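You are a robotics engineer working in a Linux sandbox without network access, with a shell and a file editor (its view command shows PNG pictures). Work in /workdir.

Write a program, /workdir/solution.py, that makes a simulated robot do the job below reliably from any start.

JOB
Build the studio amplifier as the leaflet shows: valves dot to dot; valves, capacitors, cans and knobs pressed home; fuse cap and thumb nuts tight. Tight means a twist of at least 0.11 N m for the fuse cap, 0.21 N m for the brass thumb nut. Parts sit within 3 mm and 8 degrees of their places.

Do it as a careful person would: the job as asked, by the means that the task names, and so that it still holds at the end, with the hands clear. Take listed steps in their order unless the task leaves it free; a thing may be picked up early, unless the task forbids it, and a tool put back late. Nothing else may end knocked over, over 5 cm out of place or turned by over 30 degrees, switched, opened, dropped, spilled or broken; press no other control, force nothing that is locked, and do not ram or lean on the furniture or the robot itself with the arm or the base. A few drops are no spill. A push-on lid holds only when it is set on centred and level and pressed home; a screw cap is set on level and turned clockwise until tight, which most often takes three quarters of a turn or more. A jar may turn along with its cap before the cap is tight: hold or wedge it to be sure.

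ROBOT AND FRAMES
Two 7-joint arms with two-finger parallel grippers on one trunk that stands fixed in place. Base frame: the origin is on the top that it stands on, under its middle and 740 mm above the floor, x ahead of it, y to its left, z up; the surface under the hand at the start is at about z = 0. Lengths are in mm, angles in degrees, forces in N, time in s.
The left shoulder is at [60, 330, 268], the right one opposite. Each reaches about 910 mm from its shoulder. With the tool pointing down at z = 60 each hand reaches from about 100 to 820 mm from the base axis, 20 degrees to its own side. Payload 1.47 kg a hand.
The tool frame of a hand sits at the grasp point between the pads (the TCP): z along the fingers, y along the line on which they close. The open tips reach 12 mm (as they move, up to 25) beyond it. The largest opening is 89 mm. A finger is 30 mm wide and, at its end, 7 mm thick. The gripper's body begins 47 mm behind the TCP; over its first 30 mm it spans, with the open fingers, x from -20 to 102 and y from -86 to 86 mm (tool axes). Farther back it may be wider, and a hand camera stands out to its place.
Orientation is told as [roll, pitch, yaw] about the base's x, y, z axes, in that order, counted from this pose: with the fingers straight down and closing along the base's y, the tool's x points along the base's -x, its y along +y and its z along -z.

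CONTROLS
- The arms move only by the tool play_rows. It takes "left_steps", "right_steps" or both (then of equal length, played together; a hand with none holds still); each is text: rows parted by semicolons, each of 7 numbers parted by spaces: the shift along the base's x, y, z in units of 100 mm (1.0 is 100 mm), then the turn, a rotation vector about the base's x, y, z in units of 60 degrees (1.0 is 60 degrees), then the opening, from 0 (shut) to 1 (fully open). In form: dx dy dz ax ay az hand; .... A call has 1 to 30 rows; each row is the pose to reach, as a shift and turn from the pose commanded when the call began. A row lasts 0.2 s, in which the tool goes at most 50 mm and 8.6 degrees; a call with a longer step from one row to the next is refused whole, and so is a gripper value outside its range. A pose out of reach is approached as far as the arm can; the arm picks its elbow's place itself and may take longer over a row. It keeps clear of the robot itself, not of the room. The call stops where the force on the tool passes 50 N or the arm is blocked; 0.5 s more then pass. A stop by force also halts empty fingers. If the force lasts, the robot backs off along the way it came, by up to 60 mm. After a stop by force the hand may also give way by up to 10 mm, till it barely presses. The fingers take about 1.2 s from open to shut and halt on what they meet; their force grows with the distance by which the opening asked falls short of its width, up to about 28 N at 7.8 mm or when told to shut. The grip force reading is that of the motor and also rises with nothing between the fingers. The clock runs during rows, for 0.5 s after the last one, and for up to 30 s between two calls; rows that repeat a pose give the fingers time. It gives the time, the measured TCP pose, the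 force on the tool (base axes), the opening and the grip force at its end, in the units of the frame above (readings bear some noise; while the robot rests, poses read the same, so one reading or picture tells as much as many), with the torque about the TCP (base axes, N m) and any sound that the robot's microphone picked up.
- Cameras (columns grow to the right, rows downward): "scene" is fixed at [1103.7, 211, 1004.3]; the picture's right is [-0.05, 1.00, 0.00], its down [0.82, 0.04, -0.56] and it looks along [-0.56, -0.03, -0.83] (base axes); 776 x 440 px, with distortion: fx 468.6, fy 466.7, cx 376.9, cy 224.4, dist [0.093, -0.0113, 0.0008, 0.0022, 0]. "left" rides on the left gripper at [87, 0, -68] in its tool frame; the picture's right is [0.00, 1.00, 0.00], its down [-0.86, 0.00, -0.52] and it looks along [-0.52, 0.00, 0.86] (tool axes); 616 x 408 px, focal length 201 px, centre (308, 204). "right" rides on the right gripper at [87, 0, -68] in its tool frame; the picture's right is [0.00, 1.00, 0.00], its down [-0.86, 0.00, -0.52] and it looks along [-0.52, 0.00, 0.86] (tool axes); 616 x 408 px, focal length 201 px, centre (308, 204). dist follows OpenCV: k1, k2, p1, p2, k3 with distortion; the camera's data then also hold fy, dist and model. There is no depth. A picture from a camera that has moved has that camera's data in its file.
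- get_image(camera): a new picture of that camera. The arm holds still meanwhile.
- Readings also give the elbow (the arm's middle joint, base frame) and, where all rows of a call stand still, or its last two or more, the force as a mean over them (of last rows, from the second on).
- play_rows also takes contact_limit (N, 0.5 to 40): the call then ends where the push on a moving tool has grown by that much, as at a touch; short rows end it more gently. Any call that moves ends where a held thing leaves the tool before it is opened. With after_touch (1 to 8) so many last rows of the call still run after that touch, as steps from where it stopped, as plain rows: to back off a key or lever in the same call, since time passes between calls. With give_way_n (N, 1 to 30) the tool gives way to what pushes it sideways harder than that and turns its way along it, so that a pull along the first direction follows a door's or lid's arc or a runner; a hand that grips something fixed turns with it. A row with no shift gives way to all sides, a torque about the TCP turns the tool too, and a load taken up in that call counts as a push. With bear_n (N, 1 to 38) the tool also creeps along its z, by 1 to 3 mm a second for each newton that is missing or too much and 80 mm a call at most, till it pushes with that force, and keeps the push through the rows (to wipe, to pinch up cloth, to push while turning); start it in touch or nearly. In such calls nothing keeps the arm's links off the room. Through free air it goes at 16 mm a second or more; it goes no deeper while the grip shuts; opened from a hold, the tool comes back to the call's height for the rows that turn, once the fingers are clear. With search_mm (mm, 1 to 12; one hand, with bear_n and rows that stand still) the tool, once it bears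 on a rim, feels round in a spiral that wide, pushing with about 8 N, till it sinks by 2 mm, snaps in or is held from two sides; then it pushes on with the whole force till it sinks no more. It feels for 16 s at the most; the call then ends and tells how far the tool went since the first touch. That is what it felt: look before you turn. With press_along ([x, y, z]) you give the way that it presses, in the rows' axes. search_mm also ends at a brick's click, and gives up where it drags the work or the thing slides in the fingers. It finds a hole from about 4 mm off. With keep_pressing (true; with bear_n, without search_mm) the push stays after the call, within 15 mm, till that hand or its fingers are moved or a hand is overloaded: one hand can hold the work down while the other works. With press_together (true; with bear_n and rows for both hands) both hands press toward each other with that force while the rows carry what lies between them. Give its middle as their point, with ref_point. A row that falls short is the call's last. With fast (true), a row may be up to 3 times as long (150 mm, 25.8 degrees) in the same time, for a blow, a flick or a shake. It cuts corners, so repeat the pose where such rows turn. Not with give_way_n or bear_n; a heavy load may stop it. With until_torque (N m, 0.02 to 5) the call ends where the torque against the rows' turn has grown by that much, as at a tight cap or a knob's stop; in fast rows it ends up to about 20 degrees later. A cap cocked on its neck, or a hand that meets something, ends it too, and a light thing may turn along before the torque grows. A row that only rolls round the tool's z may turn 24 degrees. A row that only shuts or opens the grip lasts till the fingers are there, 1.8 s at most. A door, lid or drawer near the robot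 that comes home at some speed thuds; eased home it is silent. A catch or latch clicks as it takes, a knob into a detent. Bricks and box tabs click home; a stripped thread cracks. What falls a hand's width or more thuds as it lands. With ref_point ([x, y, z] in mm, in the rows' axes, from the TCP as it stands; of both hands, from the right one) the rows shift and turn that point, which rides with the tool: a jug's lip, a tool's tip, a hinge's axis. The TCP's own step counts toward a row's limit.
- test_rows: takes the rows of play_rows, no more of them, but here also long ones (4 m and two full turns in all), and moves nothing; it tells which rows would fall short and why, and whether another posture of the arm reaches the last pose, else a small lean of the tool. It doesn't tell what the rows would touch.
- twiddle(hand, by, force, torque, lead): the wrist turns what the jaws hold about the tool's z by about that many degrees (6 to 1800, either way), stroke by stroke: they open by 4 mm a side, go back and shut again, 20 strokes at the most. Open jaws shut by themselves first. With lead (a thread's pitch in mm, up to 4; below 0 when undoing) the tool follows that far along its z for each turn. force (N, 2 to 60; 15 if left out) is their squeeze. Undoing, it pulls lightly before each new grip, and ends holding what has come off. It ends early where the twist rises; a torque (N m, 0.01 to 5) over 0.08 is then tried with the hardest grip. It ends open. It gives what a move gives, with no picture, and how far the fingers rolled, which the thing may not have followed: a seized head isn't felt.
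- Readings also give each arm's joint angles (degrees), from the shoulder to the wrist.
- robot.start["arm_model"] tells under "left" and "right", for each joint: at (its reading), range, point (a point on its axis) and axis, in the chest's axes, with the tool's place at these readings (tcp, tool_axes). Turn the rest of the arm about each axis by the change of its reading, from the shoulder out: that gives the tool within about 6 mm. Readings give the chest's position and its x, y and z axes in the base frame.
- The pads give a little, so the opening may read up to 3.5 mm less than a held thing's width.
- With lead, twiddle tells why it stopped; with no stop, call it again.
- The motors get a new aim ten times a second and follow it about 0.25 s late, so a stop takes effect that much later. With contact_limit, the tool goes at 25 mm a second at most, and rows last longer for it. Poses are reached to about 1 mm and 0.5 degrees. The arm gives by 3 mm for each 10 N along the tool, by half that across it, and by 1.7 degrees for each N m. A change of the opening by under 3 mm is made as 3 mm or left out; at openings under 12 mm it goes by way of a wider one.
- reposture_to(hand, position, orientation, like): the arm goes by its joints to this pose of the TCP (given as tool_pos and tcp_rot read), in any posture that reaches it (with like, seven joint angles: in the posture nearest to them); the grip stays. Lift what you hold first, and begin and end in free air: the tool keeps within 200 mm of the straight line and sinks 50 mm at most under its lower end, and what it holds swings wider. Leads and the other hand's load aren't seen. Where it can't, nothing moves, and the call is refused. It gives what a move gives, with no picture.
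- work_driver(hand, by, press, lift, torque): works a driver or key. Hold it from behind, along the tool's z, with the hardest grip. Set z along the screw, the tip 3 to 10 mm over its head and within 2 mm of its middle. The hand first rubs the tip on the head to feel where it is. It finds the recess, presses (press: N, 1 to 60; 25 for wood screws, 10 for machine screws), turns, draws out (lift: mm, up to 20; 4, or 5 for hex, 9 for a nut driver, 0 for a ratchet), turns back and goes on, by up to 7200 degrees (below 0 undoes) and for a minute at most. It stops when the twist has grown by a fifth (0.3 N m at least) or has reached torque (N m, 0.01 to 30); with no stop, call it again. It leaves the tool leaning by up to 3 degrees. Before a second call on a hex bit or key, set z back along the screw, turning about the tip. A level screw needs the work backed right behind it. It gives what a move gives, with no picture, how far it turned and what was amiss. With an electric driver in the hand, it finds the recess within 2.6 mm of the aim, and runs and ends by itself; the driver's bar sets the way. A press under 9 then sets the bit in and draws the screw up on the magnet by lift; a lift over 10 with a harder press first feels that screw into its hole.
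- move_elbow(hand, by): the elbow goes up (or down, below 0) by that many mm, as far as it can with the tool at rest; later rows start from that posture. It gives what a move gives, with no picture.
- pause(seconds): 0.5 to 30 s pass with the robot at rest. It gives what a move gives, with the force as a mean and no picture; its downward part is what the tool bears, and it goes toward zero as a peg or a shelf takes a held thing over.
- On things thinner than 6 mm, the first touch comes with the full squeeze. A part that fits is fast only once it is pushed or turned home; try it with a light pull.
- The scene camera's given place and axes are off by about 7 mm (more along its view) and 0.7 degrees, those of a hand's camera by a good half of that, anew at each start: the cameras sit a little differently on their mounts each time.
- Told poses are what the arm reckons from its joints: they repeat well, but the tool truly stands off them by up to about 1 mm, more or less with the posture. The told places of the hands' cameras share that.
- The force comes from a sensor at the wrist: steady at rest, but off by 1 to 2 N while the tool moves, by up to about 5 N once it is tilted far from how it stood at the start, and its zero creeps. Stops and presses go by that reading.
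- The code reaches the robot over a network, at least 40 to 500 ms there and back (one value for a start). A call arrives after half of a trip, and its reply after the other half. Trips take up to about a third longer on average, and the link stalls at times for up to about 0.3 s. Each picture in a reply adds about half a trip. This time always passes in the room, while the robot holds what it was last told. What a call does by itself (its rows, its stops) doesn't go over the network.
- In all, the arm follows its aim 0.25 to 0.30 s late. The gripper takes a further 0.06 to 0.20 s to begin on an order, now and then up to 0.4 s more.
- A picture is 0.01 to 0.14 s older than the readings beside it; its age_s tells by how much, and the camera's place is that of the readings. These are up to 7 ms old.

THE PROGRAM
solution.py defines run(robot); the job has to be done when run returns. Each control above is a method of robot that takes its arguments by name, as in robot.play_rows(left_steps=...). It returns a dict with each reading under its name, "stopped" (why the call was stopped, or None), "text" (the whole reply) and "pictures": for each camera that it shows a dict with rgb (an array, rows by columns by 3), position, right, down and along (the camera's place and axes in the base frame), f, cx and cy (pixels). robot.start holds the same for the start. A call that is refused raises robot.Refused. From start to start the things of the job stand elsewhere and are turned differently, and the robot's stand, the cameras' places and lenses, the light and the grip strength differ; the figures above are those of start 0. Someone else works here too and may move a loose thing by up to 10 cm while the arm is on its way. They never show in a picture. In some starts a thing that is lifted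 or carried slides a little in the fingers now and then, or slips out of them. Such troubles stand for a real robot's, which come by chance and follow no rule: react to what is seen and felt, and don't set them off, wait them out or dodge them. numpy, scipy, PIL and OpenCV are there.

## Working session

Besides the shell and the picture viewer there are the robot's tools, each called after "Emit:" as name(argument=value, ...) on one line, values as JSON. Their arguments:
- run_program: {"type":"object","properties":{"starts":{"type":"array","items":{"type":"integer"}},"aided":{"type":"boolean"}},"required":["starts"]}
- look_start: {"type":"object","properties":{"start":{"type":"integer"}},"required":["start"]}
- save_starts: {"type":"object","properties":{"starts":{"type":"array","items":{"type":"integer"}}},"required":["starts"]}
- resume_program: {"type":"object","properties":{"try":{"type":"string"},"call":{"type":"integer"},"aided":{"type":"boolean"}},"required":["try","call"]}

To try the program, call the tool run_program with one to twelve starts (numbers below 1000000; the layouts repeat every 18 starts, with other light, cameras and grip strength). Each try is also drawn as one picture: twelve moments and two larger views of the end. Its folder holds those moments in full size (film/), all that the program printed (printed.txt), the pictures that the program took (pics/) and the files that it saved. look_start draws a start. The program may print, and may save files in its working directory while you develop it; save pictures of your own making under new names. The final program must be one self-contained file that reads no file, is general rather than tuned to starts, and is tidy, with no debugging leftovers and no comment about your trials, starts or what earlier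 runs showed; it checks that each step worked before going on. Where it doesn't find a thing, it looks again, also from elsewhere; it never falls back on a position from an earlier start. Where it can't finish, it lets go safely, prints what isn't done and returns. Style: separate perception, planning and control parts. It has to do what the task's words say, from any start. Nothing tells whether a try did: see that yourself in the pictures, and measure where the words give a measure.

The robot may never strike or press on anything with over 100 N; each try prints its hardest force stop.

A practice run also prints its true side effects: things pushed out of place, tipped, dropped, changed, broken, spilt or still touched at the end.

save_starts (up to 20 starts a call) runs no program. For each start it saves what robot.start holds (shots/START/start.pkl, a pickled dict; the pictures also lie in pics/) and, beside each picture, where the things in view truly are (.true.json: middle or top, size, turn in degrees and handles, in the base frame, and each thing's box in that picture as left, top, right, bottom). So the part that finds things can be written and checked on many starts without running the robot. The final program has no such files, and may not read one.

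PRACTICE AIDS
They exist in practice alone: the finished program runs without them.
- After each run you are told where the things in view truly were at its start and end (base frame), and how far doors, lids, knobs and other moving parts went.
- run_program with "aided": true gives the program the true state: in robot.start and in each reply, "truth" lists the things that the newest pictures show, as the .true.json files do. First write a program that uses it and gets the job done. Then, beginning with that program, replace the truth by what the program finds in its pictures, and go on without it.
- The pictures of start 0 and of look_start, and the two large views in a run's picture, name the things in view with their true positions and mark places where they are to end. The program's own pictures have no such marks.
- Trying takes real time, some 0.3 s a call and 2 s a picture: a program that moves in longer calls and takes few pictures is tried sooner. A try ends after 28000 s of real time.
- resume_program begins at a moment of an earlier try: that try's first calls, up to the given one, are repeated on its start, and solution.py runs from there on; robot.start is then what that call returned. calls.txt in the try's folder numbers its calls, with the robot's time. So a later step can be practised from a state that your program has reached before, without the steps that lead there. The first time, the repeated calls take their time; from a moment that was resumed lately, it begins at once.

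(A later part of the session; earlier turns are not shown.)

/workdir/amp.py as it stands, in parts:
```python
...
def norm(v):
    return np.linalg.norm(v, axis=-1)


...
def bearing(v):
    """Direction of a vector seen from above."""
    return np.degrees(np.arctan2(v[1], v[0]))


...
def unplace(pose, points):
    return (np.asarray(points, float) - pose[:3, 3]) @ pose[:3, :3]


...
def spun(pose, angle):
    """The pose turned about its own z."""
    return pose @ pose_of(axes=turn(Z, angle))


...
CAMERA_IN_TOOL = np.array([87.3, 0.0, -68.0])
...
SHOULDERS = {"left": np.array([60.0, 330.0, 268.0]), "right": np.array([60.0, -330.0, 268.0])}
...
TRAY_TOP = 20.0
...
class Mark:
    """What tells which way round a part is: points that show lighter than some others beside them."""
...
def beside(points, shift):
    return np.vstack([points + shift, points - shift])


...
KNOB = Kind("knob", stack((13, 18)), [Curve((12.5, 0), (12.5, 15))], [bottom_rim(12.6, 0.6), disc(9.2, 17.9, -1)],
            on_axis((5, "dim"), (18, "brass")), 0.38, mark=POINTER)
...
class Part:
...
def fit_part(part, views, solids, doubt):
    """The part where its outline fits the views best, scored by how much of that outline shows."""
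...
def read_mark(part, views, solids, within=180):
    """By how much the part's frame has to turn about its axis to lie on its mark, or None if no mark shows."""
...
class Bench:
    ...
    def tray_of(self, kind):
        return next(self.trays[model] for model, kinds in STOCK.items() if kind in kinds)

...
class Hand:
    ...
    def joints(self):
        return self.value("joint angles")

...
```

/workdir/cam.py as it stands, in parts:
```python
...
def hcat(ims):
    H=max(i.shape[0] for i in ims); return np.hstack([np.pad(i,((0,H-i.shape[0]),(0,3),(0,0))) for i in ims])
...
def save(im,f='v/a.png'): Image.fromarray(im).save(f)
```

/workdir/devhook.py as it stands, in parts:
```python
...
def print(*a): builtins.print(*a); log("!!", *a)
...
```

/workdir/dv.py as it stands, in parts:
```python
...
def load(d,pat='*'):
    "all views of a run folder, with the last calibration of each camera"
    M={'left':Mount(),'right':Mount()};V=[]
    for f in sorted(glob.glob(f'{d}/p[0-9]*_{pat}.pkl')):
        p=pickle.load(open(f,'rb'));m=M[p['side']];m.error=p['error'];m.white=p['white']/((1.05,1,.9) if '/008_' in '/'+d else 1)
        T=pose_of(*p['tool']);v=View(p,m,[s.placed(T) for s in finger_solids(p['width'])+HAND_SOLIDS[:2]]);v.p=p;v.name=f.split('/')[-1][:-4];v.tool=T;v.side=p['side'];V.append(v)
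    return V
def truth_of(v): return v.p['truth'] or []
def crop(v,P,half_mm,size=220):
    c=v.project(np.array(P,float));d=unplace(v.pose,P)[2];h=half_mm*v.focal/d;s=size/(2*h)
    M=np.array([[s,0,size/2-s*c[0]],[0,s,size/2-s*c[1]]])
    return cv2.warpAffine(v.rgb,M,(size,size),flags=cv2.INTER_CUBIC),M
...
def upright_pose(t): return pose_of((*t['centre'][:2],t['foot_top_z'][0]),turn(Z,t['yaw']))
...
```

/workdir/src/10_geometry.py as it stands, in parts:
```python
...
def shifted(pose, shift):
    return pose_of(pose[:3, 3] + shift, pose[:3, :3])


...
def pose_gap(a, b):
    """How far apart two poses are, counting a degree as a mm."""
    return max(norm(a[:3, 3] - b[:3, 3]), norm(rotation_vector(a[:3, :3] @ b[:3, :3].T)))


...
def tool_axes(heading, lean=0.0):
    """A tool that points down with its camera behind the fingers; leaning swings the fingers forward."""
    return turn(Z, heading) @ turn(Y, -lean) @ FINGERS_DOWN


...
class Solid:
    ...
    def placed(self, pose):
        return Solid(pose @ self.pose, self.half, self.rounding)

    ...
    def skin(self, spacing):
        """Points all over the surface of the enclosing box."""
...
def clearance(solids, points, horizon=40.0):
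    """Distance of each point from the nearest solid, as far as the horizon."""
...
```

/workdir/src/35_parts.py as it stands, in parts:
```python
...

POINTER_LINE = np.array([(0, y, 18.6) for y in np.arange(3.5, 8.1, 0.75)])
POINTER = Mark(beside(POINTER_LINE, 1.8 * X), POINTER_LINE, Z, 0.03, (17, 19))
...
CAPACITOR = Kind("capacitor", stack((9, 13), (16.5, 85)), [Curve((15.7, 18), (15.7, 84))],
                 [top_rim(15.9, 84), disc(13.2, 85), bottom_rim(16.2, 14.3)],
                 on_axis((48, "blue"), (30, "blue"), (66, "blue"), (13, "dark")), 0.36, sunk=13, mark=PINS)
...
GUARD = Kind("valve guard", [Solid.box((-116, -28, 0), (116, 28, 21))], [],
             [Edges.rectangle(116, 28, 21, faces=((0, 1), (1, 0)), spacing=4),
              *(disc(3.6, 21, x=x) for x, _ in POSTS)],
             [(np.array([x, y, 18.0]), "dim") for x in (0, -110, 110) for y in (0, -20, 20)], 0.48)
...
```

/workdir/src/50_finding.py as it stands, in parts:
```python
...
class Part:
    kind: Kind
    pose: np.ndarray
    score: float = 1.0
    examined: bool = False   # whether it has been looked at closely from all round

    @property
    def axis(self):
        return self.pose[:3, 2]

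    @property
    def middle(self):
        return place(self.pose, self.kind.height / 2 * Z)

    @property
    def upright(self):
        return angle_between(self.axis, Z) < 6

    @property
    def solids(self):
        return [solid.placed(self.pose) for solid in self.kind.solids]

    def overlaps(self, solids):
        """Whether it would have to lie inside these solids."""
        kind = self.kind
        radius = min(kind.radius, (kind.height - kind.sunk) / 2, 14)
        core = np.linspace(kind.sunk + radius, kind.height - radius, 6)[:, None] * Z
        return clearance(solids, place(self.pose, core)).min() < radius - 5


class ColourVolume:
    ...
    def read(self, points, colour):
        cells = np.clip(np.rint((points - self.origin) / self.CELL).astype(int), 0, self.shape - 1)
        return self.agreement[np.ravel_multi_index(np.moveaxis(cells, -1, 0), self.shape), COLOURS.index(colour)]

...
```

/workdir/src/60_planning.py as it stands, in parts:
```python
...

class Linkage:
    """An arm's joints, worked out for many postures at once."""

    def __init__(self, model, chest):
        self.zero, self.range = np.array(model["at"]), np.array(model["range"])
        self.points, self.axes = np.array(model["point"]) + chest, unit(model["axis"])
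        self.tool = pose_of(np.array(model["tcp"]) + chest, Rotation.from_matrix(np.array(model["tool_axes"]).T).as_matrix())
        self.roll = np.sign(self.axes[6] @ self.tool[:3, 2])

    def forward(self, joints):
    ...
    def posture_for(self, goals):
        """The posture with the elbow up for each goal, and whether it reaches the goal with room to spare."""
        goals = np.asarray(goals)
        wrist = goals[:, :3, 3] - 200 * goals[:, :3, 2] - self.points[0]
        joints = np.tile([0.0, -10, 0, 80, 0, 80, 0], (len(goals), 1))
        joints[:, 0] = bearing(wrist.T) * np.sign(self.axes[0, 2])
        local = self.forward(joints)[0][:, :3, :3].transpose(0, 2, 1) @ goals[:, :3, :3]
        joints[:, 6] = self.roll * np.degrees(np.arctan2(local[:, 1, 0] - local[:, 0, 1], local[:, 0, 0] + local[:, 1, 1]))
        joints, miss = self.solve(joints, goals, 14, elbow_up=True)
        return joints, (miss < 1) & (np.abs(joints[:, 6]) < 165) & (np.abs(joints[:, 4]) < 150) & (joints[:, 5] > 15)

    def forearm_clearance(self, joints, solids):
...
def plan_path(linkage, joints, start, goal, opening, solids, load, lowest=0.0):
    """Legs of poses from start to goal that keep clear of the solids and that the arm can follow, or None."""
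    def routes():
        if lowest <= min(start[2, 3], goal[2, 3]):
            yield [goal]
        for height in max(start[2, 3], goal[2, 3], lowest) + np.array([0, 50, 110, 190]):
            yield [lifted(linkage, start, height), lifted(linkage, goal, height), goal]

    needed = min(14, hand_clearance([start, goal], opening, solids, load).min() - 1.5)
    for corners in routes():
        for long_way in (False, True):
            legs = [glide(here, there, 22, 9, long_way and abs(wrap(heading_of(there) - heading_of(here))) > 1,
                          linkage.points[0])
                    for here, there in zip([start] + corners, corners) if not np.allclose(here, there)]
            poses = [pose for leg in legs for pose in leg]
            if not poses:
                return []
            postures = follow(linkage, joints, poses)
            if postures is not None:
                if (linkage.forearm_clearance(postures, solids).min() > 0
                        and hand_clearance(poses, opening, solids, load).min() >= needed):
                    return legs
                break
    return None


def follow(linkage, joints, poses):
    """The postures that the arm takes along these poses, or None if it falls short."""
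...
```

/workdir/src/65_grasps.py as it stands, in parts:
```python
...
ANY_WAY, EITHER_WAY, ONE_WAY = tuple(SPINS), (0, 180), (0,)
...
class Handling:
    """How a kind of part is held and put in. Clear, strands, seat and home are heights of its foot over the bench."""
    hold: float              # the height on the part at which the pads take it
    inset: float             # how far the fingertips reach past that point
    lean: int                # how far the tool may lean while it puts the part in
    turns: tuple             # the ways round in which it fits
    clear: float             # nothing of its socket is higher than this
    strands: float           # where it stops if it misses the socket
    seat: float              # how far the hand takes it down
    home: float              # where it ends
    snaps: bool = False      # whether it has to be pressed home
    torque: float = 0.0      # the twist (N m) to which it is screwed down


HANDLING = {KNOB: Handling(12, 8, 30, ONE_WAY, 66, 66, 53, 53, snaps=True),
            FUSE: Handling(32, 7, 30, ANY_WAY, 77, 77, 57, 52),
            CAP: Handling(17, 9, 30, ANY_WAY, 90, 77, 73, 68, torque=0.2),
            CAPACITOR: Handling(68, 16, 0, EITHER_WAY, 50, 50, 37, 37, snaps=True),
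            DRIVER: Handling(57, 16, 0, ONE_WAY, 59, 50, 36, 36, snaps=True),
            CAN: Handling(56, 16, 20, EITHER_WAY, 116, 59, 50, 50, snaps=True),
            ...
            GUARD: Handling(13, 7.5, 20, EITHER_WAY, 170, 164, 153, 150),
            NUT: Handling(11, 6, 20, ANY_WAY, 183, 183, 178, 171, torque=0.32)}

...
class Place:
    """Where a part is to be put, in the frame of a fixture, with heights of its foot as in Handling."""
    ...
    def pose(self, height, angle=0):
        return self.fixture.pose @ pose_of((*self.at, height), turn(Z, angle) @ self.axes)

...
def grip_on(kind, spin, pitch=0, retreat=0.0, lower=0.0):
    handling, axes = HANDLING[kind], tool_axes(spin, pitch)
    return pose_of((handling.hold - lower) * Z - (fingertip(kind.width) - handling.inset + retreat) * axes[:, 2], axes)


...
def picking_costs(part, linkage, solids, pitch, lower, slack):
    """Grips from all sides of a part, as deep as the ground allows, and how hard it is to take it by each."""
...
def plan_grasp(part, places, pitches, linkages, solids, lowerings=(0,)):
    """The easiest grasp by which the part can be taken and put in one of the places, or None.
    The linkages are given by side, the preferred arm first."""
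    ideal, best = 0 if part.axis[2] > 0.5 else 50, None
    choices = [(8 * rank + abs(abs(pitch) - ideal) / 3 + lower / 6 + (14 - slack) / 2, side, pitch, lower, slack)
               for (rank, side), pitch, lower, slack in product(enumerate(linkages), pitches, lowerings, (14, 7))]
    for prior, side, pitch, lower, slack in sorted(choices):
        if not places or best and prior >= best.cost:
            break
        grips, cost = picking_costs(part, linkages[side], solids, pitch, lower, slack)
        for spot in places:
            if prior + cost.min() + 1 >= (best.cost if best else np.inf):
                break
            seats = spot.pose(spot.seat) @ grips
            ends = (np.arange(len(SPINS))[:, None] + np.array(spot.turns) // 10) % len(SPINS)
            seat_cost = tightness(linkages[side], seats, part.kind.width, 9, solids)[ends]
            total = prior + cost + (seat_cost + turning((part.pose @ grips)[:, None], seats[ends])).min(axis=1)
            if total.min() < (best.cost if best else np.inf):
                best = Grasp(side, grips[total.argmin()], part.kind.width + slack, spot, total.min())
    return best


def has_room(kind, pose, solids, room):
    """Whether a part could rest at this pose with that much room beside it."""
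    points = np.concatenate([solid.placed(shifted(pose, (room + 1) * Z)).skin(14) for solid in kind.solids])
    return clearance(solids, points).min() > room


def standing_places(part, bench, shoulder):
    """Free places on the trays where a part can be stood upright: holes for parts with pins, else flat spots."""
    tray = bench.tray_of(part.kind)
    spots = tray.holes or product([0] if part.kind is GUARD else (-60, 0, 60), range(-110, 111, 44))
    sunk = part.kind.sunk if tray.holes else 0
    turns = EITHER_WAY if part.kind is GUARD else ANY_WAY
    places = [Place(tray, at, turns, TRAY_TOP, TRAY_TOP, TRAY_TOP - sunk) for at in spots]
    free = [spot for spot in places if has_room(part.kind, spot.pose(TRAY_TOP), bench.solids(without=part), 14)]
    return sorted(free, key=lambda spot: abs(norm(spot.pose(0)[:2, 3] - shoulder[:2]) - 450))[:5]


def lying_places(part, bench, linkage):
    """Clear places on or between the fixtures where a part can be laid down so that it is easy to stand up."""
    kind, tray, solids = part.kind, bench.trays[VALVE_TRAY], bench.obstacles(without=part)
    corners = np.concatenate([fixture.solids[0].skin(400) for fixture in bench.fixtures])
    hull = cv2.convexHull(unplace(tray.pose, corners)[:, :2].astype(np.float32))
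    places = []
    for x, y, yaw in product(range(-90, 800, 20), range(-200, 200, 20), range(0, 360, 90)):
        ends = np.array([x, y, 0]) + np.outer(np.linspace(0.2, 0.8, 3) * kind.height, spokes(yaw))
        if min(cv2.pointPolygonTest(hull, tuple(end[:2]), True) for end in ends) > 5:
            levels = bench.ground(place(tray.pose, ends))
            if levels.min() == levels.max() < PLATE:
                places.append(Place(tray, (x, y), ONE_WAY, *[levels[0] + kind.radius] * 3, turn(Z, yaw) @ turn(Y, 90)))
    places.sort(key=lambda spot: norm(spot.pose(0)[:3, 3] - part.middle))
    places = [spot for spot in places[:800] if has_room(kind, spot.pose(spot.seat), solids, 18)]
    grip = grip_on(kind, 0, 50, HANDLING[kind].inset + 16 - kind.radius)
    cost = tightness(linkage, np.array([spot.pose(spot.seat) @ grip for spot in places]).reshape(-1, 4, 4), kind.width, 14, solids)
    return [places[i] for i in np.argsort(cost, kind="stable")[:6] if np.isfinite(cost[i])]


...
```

```bash
cd /workdir; grep -v '^  pic' runs/009_start45/log.txt | grep -B4 -A3 "refused" | sed -e 's/  */ /g; s/, /,/g' | cut -c1-260; grep -v '^  pic' runs/009_start50/log.txt | grep -B12 "no room" | sed -e 's/  */ /g; s/, /,/g' | cut -c1-170; cat src/55_bench.py
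```

```text
 #74 t146 l repo1 p[468.4 42.7 482.3] h-89.8 l77.9 F[0.2 1.4 0.9] T[0.09,0.0,-0.02] w89.0 q[ 12 -13 -3 118 80 78 77]
 #75 t147 l play2 fast p[468.9 43.2 482.2] h-89.8 l77.9 F[0.3 1.5 0.7] T[0.06,0.0,-0.04] w89.0 q[ 12 -13 -3 118 80 78 77]
 #77 t151 l play16 fast p[470.3 620.8 420. ] h-30.0 l0.4 F[-0.1 0. -0.2] T[0.01,-0.03,0.0] w89.0 q[-16 10 -23 74 4 97 112]
PINS mark 0.5 e[ 0.1 -0.5 -0.2] yaw0.0 tilt54.9/55
!! Setback: the robot refused a move: it found no way there; nothing moved.
RECOVER
 #78 t152 r play1 p[469. -63. 455.5] h-269.9 l54.9 F[ 0.3 0.4 -0.1] T[-0.1,0.01,0.03] w32.0 foot411.5
 #79 t157 r play18 fast p[160.2 -10. 168.4] h-268.7 l0.4 F[-0.2 0.3 -0.3] T[-0.03,-0.03,0.0] w32.0 foot91.9 q[ 18 -36 51 148 31 60 136]
EXAMINE rectifier valve True 0.25 e[ 0.7 -1.1 -4.5] yaw0.7 tilt0.0/1 mark None
STEP rectifier valve (-62,0) cpu40
GRASP rectifier valve right spin-210 pitch0 cost5.8 open50 socket
 #112 t264 r play8 fast p[356.5 94.5 203.5] h-164.4 l0.3 F[ 0. 0.2 -0.1] T[-0.04,0.0,0.0] w50.0 q[ 69 11 -15 108 3 62 37]
CONFIRM rectifier valve True 0.31 e[-3.1 -0.9 -4.5] yaw0.7 tilt0.0/1 mark None
 #114 t266 r play1 p[352.4 94.1 188.9] h-164.4 l0.2 F[ 0.2 0.2 -0.3] T[-0.03,0.02,0.0] w50.0
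 #115 t270 r play15 conta=6 p[353.1 93.4 118.1] h-164.4 l0.2 F[-0.1 0.6 0.2] T[-0.09,-0.02,0.0] w50.0
 #116 t272 r play1 p[352.9 93.5 118. ] h-164.0 l0.1 F[0. 0.5 0.5] T[-0.09,0.0,0.02] w35.7
 #117 t275 r play6 p[353. 93.7 202.5] h-164.0 l0.1 F[-0.3 0.1 -0.8] T[-0.02,-0.04,0.0] w35.7 foot120.2
 #118 t276 r play3 fast p[355.8 94.2 281.2] h-165.2 l0.3 F[-0.4 0.5 -0.5] T[-0.08,-0.06,-0.01] w35.7 foot198.9 q[ 67 8 -13 99 2 73 39]
LOAD rectifier valve True 0.39 e[-0.6 0.1 0.3] yaw2.5 tilt0.3/1 mark 3.4 in tool [ 2.5 0.3 77.4] [ 0.1 -0.5 -57. ]
LINEUP True 0.69 n589 e[-0.9 -0.6] yaw-0.15
!! Setback: there is no room to put the rectifier valve in as it is held.
# ======================================================================================================================
# Perception: what is known of the bench
# ======================================================================================================================

class Bench:
    """The chassis, the trays and the parts where they were last seen."""

    def __init__(self):
        self.chassis = None
        self.trays = {}          # by their models
        self.loose = []
        self.fitted = []         # in the chassis' frame

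    @property
    def fixtures(self):
        return [self.chassis, *self.trays.values()] if self.chassis else []

    @property
    def assembly(self):
        return [Part(part.kind, self.chassis.pose @ part.pose) for part in self.fitted]

    def solids(self, without=None):
        things = [*self.fixtures, *self.assembly, *(part for part in self.loose if part is not without)]
        return [BENCH, *MAST, *COLUMNS, *(solid for thing in things for solid in thing.solids)]

    def obstacles(self, without=None):
        """The solids, and the room that the hands keep out of: all that is low till both trays have been surveyed,
        and then the strip behind the work where the leaflet leans."""
        if len(self.trays) < len(STOCK):
            return [*self.solids(), Solid.box((-200, -900, 0), (1200, 900, 195))]
        valves, small = self.trays[VALVE_TRAY], self.trays[SMALL_TRAY]
        along = small.pose[:3, 3] - valves.pose[:3, 3]
        frame = pose_of(valves.pose[:3, 3] + along / 2, turn(Z, bearing(along)))
        rear = unplace(frame, small.solids[0].skin(300))[:, 1].max()
        strip = Solid.box((-120, 0, -20), (norm(along) / 2 + 270, 60, 310))
        return [*self.solids(without), strip.placed(frame @ pose_of((rear + 45) * Y, turn(X, -28)))]

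    def ground(self, points):
        """The height of what parts would rest on at these points."""
        level = np.zeros(len(points))
        for fixture in self.fixtures:
            level[fixture.solids[0].distance(points * (1, 1, 0) + Z) < 0] = fixture.top
        return level

    @property
    def missing(self):
        kinds = [kind for kinds in STOCK.values() for kind in kinds]
        for part in [*self.loose, *self.fitted]:
            kinds.remove(part.kind)
        return kinds

    def tray_of(self, kind):
        return next(self.trays[model] for model, kinds in STOCK.items() if kind in kinds)

    def add(self, part):
        """Takes in a part that was found. Till its mark is read, it counts as packed square to its tray."""
        if not part.upright:
            level = unplace(part.pose, part.pose[:3, 3] + np.cross(Z, part.axis))
            part.pose = spun(part.pose, bearing(level) - 90)
        elif part.kind is not GUARD:
            part.pose = pose_of(part.pose[:3, 3], self.tray_of(part.kind).pose[:3, :3])
        self.loose.append(part)
```

```bash
cd /workdir; export OMP_NUM_THREADS=1 OPENBLAS_NUM_THREADS=1; cat > t.py <<'E'
from dv import *
V=load('runs/009_start52','*nut')
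ims=[]
for v in V:
    if 'examine' in v.name and len(ims)<3: ims.append(crop(v,(753,336,28),26,200)[0])
ov=[v for v in V if 'over' in v.name and 'hover' not in v.name]
ims+=[crop(ov[0],(731,321,28),26,200)[0],crop(ov[3],(753,336,28),26,200)[0]]
save(hcat(ims))
E
python t.py
```

```text
(no output)
```

View /workdir/v/a.png

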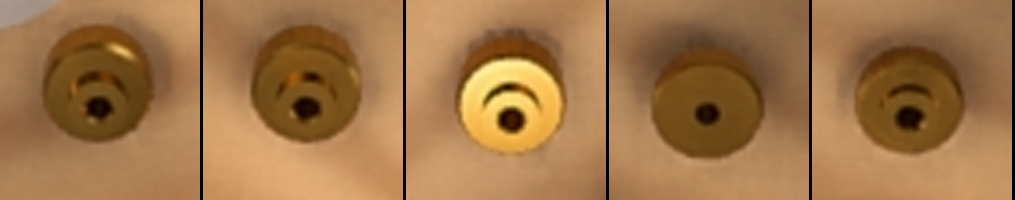

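```bash
cd /workdir; export OMP_NUM_THREADS=1 OPENBLAS_NUM_THREADS=1; cat > t.py <<'E'
from dv import *
import amp
S=[]
for r in sorted(glob.glob('runs/009_*')):
    for v in load(r,'*knob'):
        tag=v.name.split('_')[2]
        tr=[t for t in truth_of(v) if t['name']=='fluted knob']
        if not tr: continue
        if v.p['load']:
            P=v.p['load'][1]; t=min(tr,key=lambda t:norm(np.array(t['centre'])-P[:3,3])); cs=[(P,t)]
        else:
            cs=[]
            for t in tr:
                if norm(np.array(t['centre'])-v.eye)<260 and t['tilt']<3:
                    P=fit_part(Part(KNOB,upright_pose(t)),[v],[],2.5)
                    if P.score>.4: cs.append((P.pose,t))
        for P,t in cs:
            P=spun(P,t['yaw']-bearing(P[:3,0])); S.append((tag,v,P))
print(len(S))
for z in (17.6,18.0,18.3,18.6):
  for ys in ((3.5,8.1),(2.5,9.1)):
    L=np.array([(0,y,z) for y in np.arange(*ys,0.75)]); KNOB.mark=Mark(beside(L,1.8*X),L,Z,0.03,(17,19))
    out={}
    for tag,v,P in S:
        a=read_mark(Part(KNOB,P),[v],[],30)
        k='held' if v.p['load'] else tag[:4]
        out.setdefault(k,[]).append((np.nan if a is None else a,bearing(unplace(P,v.eye))))
    s=f"z{z} {ys}"
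    for k,o in out.items():
        o=np.array(o);g=np.isfinite(o[:,0]);A=np.c_[np.ones(g.sum()),np.cos(np.radians(o[g,1])),np.sin(np.radians(o[g,1]))]
        c=np.linalg.lstsq(A,o[g,0],rcond=None)[0]
        s+=f" | {k} n{g.sum()}/{len(o)} rms{np.sqrt(np.mean(o[g,0]**2)):.1f} max{abs(o[g,0]).max():.1f} c{c.round(1)}"
    print(s)
E
python t.py
```

```text
79
z17.6 (3.5, 8.1) | over n47/50 rms8.2 max19.7 c[-2.3  8.4 -0. ] | held n29/29 rms7.1 max11.3 c[ 0.4  9.1 -1.9]
z17.6 (2.5, 9.1) | over n46/50 rms7.7 max17.3 c[-2.1  8.1  0.2] | held n29/29 rms7.1 max11.1 c[ 0.3  9.  -1.9]
z18.0 (3.5, 8.1) | over n47/50 rms6.4 max16.0 c[-2.   6.4 -0. ] | held n29/29 rms3.8 max7.3 c[ 0.6  4.9 -1.4]
z18.0 (2.5, 9.1) | over n47/50 rms6.4 max16.2 c[-2.   6.4  0. ] | held n29/29 rms3.8 max7.2 c[ 0.5  4.9 -1.5]
z18.3 (3.5, 8.1) | over n47/50 rms5.1 max13.3 c[-1.8  4.9 -0.1] | held n29/29 rms1.8 max4.2 c[ 0.8  1.8 -1.1]
z18.3 (2.5, 9.1) | over n47/50 rms5.1 max13.4 c[-1.8  4.9  0. ] | held n29/29 rms1.8 max4.3 c[ 0.7  1.8 -1.2]
z18.6 (3.5, 8.1) | over n47/50 rms3.9 max10.5 c[-1.5  3.4 -0.1] | held n29/29 rms2.2 max4.6 c[ 1.  -1.2 -0.9]
z18.6 (2.5, 9.1) | over n47/50 rms3.9 max10.8 c[-1.5  3.4 -0. ] | held n29/29 rms2.2 max4.6 c[ 0.9 -1.2 -1. ]
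```

```bash
cd /workdir; cp -r src src_009; python - <<'E'
import re
def sub(f,a,b):
    s=open('src/'+f).read(); assert s.count(a)==1,(f,a,s.count(a)); open('src/'+f,'w').write(s.replace(a,b))

# ---- reach
sub('60_planning.py','''class Linkage:
''','''def shoulder_gap(tools):
    """How far the hand's camera stays from the shoulders' uprights, beyond what the robot insists on."""
    cameras = tools[:, :2, :3] @ CAMERA_IN_TOOL + tools[:, :2, 3]
    return np.min([norm(cameras - shoulder[:2]) for shoulder in SHOULDERS.values()], axis=0) - 185


class Linkage:
''')
sub('60_planning.py','''        return joints, (miss < 1) & (np.abs(joints[:, 6]) < 165) & (np.abs(joints[:, 4]) < 150) & (joints[:, 5] > 15)
''','''        easy = (np.abs(joints[:, 6]) < 165) & (np.abs(joints[:, 4]) < 150) & (joints[:, 5] > 15)
        return joints, (miss < 1) & easy & (shoulder_gap(goals) > 0)
''')
sub('60_planning.py','''            postures = follow(linkage, joints, poses)
            if postures is not None:
''','''            postures = follow(linkage, joints, poses)
            if postures is not None and shoulder_gap(np.array(poses)).min() > min(-15, shoulder_gap(start[None])[0] - 2):
''')

# ---- knob pointer
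sub('35_parts.py','(0, y, 18.6)','(0, y, 18.45)')

# ---- grasps
sub('65_grasps.py','''    torque: float = 0.0      # the twist (N m) to which it is screwed down
''','''    torque: float = 0.0      # the twist (N m) to which it is screwed down
    thread: int = 0          # about how far it turns on its way from seat to home
''')
sub('65_grasps.py','torque=0.2)','torque=0.2, thread=1080)')
sub('65_grasps.py','183, 183, 178, 171, torque=0.32)','183, 183, 177.5, 171, torque=0.32, thread=2100)')
sub('65_grasps.py','''    handling, axes = HANDLING[kind], tool_axes(spin, pitch)
''','''    if kind is KNOB:
        spin = (spin // 45 + 0.5) * 45                               # the pads lie on two of its eight flats
    handling, axes = HANDLING[kind], tool_axes(spin, pitch)
''')
sub('65_grasps.py','''        grips, cost = picking_costs(part, linkages[side], solids, pitch, lower, slack)
''','''        grips, cost = picking_costs(part, linkages[side], solids, pitch, lower, slack)
        for failed in part.failed:
            cost += [30 * (side == failed.side and pose_gap(grip, failed.grip) < 60) for grip in grips]
''')
sub('50_finding.py','''    examined: bool = False   # whether it has been looked at closely from all round
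''','''    examined: bool = False   # whether it has been looked at closely from all round
    failed: tuple = ()       # the grasps to which the hands found no way
''')
sub('65_grasps.py','''    """Free places on the trays where a part can be stood upright: holes for parts with pins, else flat spots."""
    tray = bench.tray_of(part.kind)
    spots = tray.holes or product([0] if part.kind is GUARD else (-60, 0, 60), range(-110, 111, 44))
    sunk = part.kind.sunk if tray.holes else 0
    turns = EITHER_WAY if part.kind is GUARD else ANY_WAY
    places = [Place(tray, at, turns, TRAY_TOP, TRAY_TOP, TRAY_TOP - sunk) for at in spots]
    free = [spot for spot in places if has_room(part.kind, spot.pose(TRAY_TOP), bench.solids(without=part), 14)]
    return sorted(free, key=lambda spot: abs(norm(spot.pose(0)[:2, 3] - shoulder[:2]) - 450))[:5]
''','''    """Free places on its tray where a part can be stood upright: holes for a capacitor's two pins, else flat spots."""
    kind, tray, solids = part.kind, bench.tray_of(part.kind), bench.solids(without=part)
    flats = [at for at in product([0] if kind is GUARD else range(-72, 73, 36), range(-108, 109, 36))
             if all(norm(np.subtract(at, hole)) > 24 for hole in tray.holes)]
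    spots, seat = (tray.holes, TRAY_TOP - kind.sunk) if kind is CAPACITOR else (flats, TRAY_TOP)
    places = [Place(tray, at, EITHER_WAY if kind is GUARD else ANY_WAY, TRAY_TOP, TRAY_TOP, seat) for at in spots]

    def awkwardness(spot):
        crowding = max(0, 60 - room_beside(kind, spot.pose(TRAY_TOP), solids, 60))
        return np.inf if crowding > 46 else 4 * crowding + abs(norm(spot.pose(0)[:2, 3] - shoulder[:2]) - 450)

    costs = [awkwardness(spot) for spot in places]
    return [places[i] for i in np.argsort(costs)[:7] if np.isfinite(costs[i])]
''')
sub('65_grasps.py','''def has_room(kind, pose, solids, room):
    """Whether a part could rest at this pose with that much room beside it."""
    points = np.concatenate([solid.placed(shifted(pose, (room + 1) * Z)).skin(14) for solid in kind.solids])
    return clearance(solids, points).min() > room
''','''def room_beside(kind, pose, solids):
    """How much room there would be beside a part that rests at this pose."""
    points = np.concatenate([solid.placed(pose).skin(14) for solid in kind.solids])
    above = [solid for solid in solids if solid.skin(400)[:, 2].max() > points[:, 2].min() + 3]
    return clearance(above, points, 80).min()
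''')
sub('65_grasps.py','room_beside(kind, spot.pose(TRAY_TOP), solids, 60)','room_beside(kind, spot.pose(TRAY_TOP), solids)')
sub('65_grasps.py','has_room(kind, spot.pose(spot.seat), solids, 18)','room_beside(kind, spot.pose(spot.seat), solids) > 18')
E
sed -n 1,197p src/10_geometry.py | grep -n "def \|class " ; grep -n -A22 "def skin" src/10_geometry.py; grep -n -A16 "^def clearance" src/10_geometry.py; grep -n -A6 "^def pose_gap" src/10_geometry.py
```

```text
23:def norm(v):
27:def unit(v):
32:def wrap(angle):
36:def ramp(value, none, full):
40:def turn(axis, angle):
45:def rotation_vector(matrix):
49:def angle_between(a, b):
53:def bearing(v):
58:def spokes(angles):
64:def pose_of(position=(0, 0, 0), axes=np.eye(3)):
70:def place(pose, points):
75:def unplace(pose, points):
79:def inverse(pose):
83:def shifted(pose, shift):
87:def swung(pose, rotation, centre):
92:def spun(pose, angle):
97:def pose_gap(a, b):
102:def least_turn(a, b):
110:def tool_axes(heading, lean=0.0):
115:def heading_of(tool):
120:class Solid:
127:    def box(low, high):
132:    def cylinder(x, y, bottom, top, radius):
136:    def rod(start, end, radius):
140:    def placed(self, pose):
143:    def distance(self, points):
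151:    def entry(self, eye, points):
165:    def skin(self, spacing):
175:def clearance(solids, points, horizon=40.0):
190:def free_range(solids, eye, points):
165:    def skin(self, spacing):
166-        """Points all over the surface of the enclosing box."""
167-        ticks = [np.linspace(-h, h, int(np.ceil(2 * h / spacing)) + 1) for h in self.half]
168-        grid = np.stack(np.meshgrid(*ticks), axis=-1).reshape(-1, 3)
169-        grid = grid[np.isclose(np.abs(grid), self.half).any(axis=1)]
170-        if self.rounding:
171-            grid[:, :2] *= np.minimum(1, self.rounding / np.maximum(norm(grid[:, :2]), 1e-9))[:, None]
172-        return place(self.pose, grid)
173-
174-
175-def clearance(solids, points, horizon=40.0):
176-    """Distance of each point from the nearest solid, as far as the horizon."""
177-    flat = points.reshape(-1, 3)
178-    least = np.full(len(flat), float(horizon))
179-    low, high = flat.min(axis=0, initial=np.inf), flat.max(axis=0, initial=-np.inf)
180-    for solid in solids:
181-        extent = np.abs(solid.pose[:3, :3]) @ solid.half + horizon
182-        if (solid.pose[:3, 3] + extent < low).any() or (solid.pose[:3, 3] - extent > high).any():
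183-            continue
184-        near = np.flatnonzero(np.abs(flat[:, 2] - solid.pose[2, 3]) < extent[2])
185-        near = near[(np.abs(flat[near, :2] - solid.pose[:2, 3]) < extent[:2]).all(axis=1)]
186-        least[near] = np.minimum(least[near], solid.distance(flat[near]))
187-    return least.reshape(points.shape[:-1])
175:def clearance(solids, points, horizon=40.0):
176-    """Distance of each point from the nearest solid, as far as the horizon."""
177-    flat = points.reshape(-1, 3)
178-    least = np.full(len(flat), float(horizon))
179-    low, high = flat.min(axis=0, initial=np.inf), flat.max(axis=0, initial=-np.inf)
180-    for solid in solids:
181-        extent = np.abs(solid.pose[:3, :3]) @ solid.half + horizon
182-        if (solid.pose[:3, 3] + extent < low).any() or (solid.pose[:3, 3] - extent > high).any():
183-            continue
184-        near = np.flatnonzero(np.abs(flat[:, 2] - solid.pose[2, 3]) < extent[2])
185-        near = near[(np.abs(flat[near, :2] - solid.pose[:2, 3]) < extent[:2]).all(axis=1)]
186-        least[near] = np.minimum(least[near], solid.distance(flat[near]))
187-    return least.reshape(points.shape[:-1])
188-
189-
190-def free_range(solids, eye, points):
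191-    """How far the eye sees toward each point before a solid begins."""
97:def pose_gap(a, b):
98-    """How far apart two poses are, counting a degree as a mm."""
99-    return max(norm(a[:3, 3] - b[:3, 3]), norm(rotation_vector(a[:3, :3] @ b[:3, :3].T)))
100-
101-
102-def least_turn(a, b):
103-    """The smallest rotation that takes direction a to direction b."""
```

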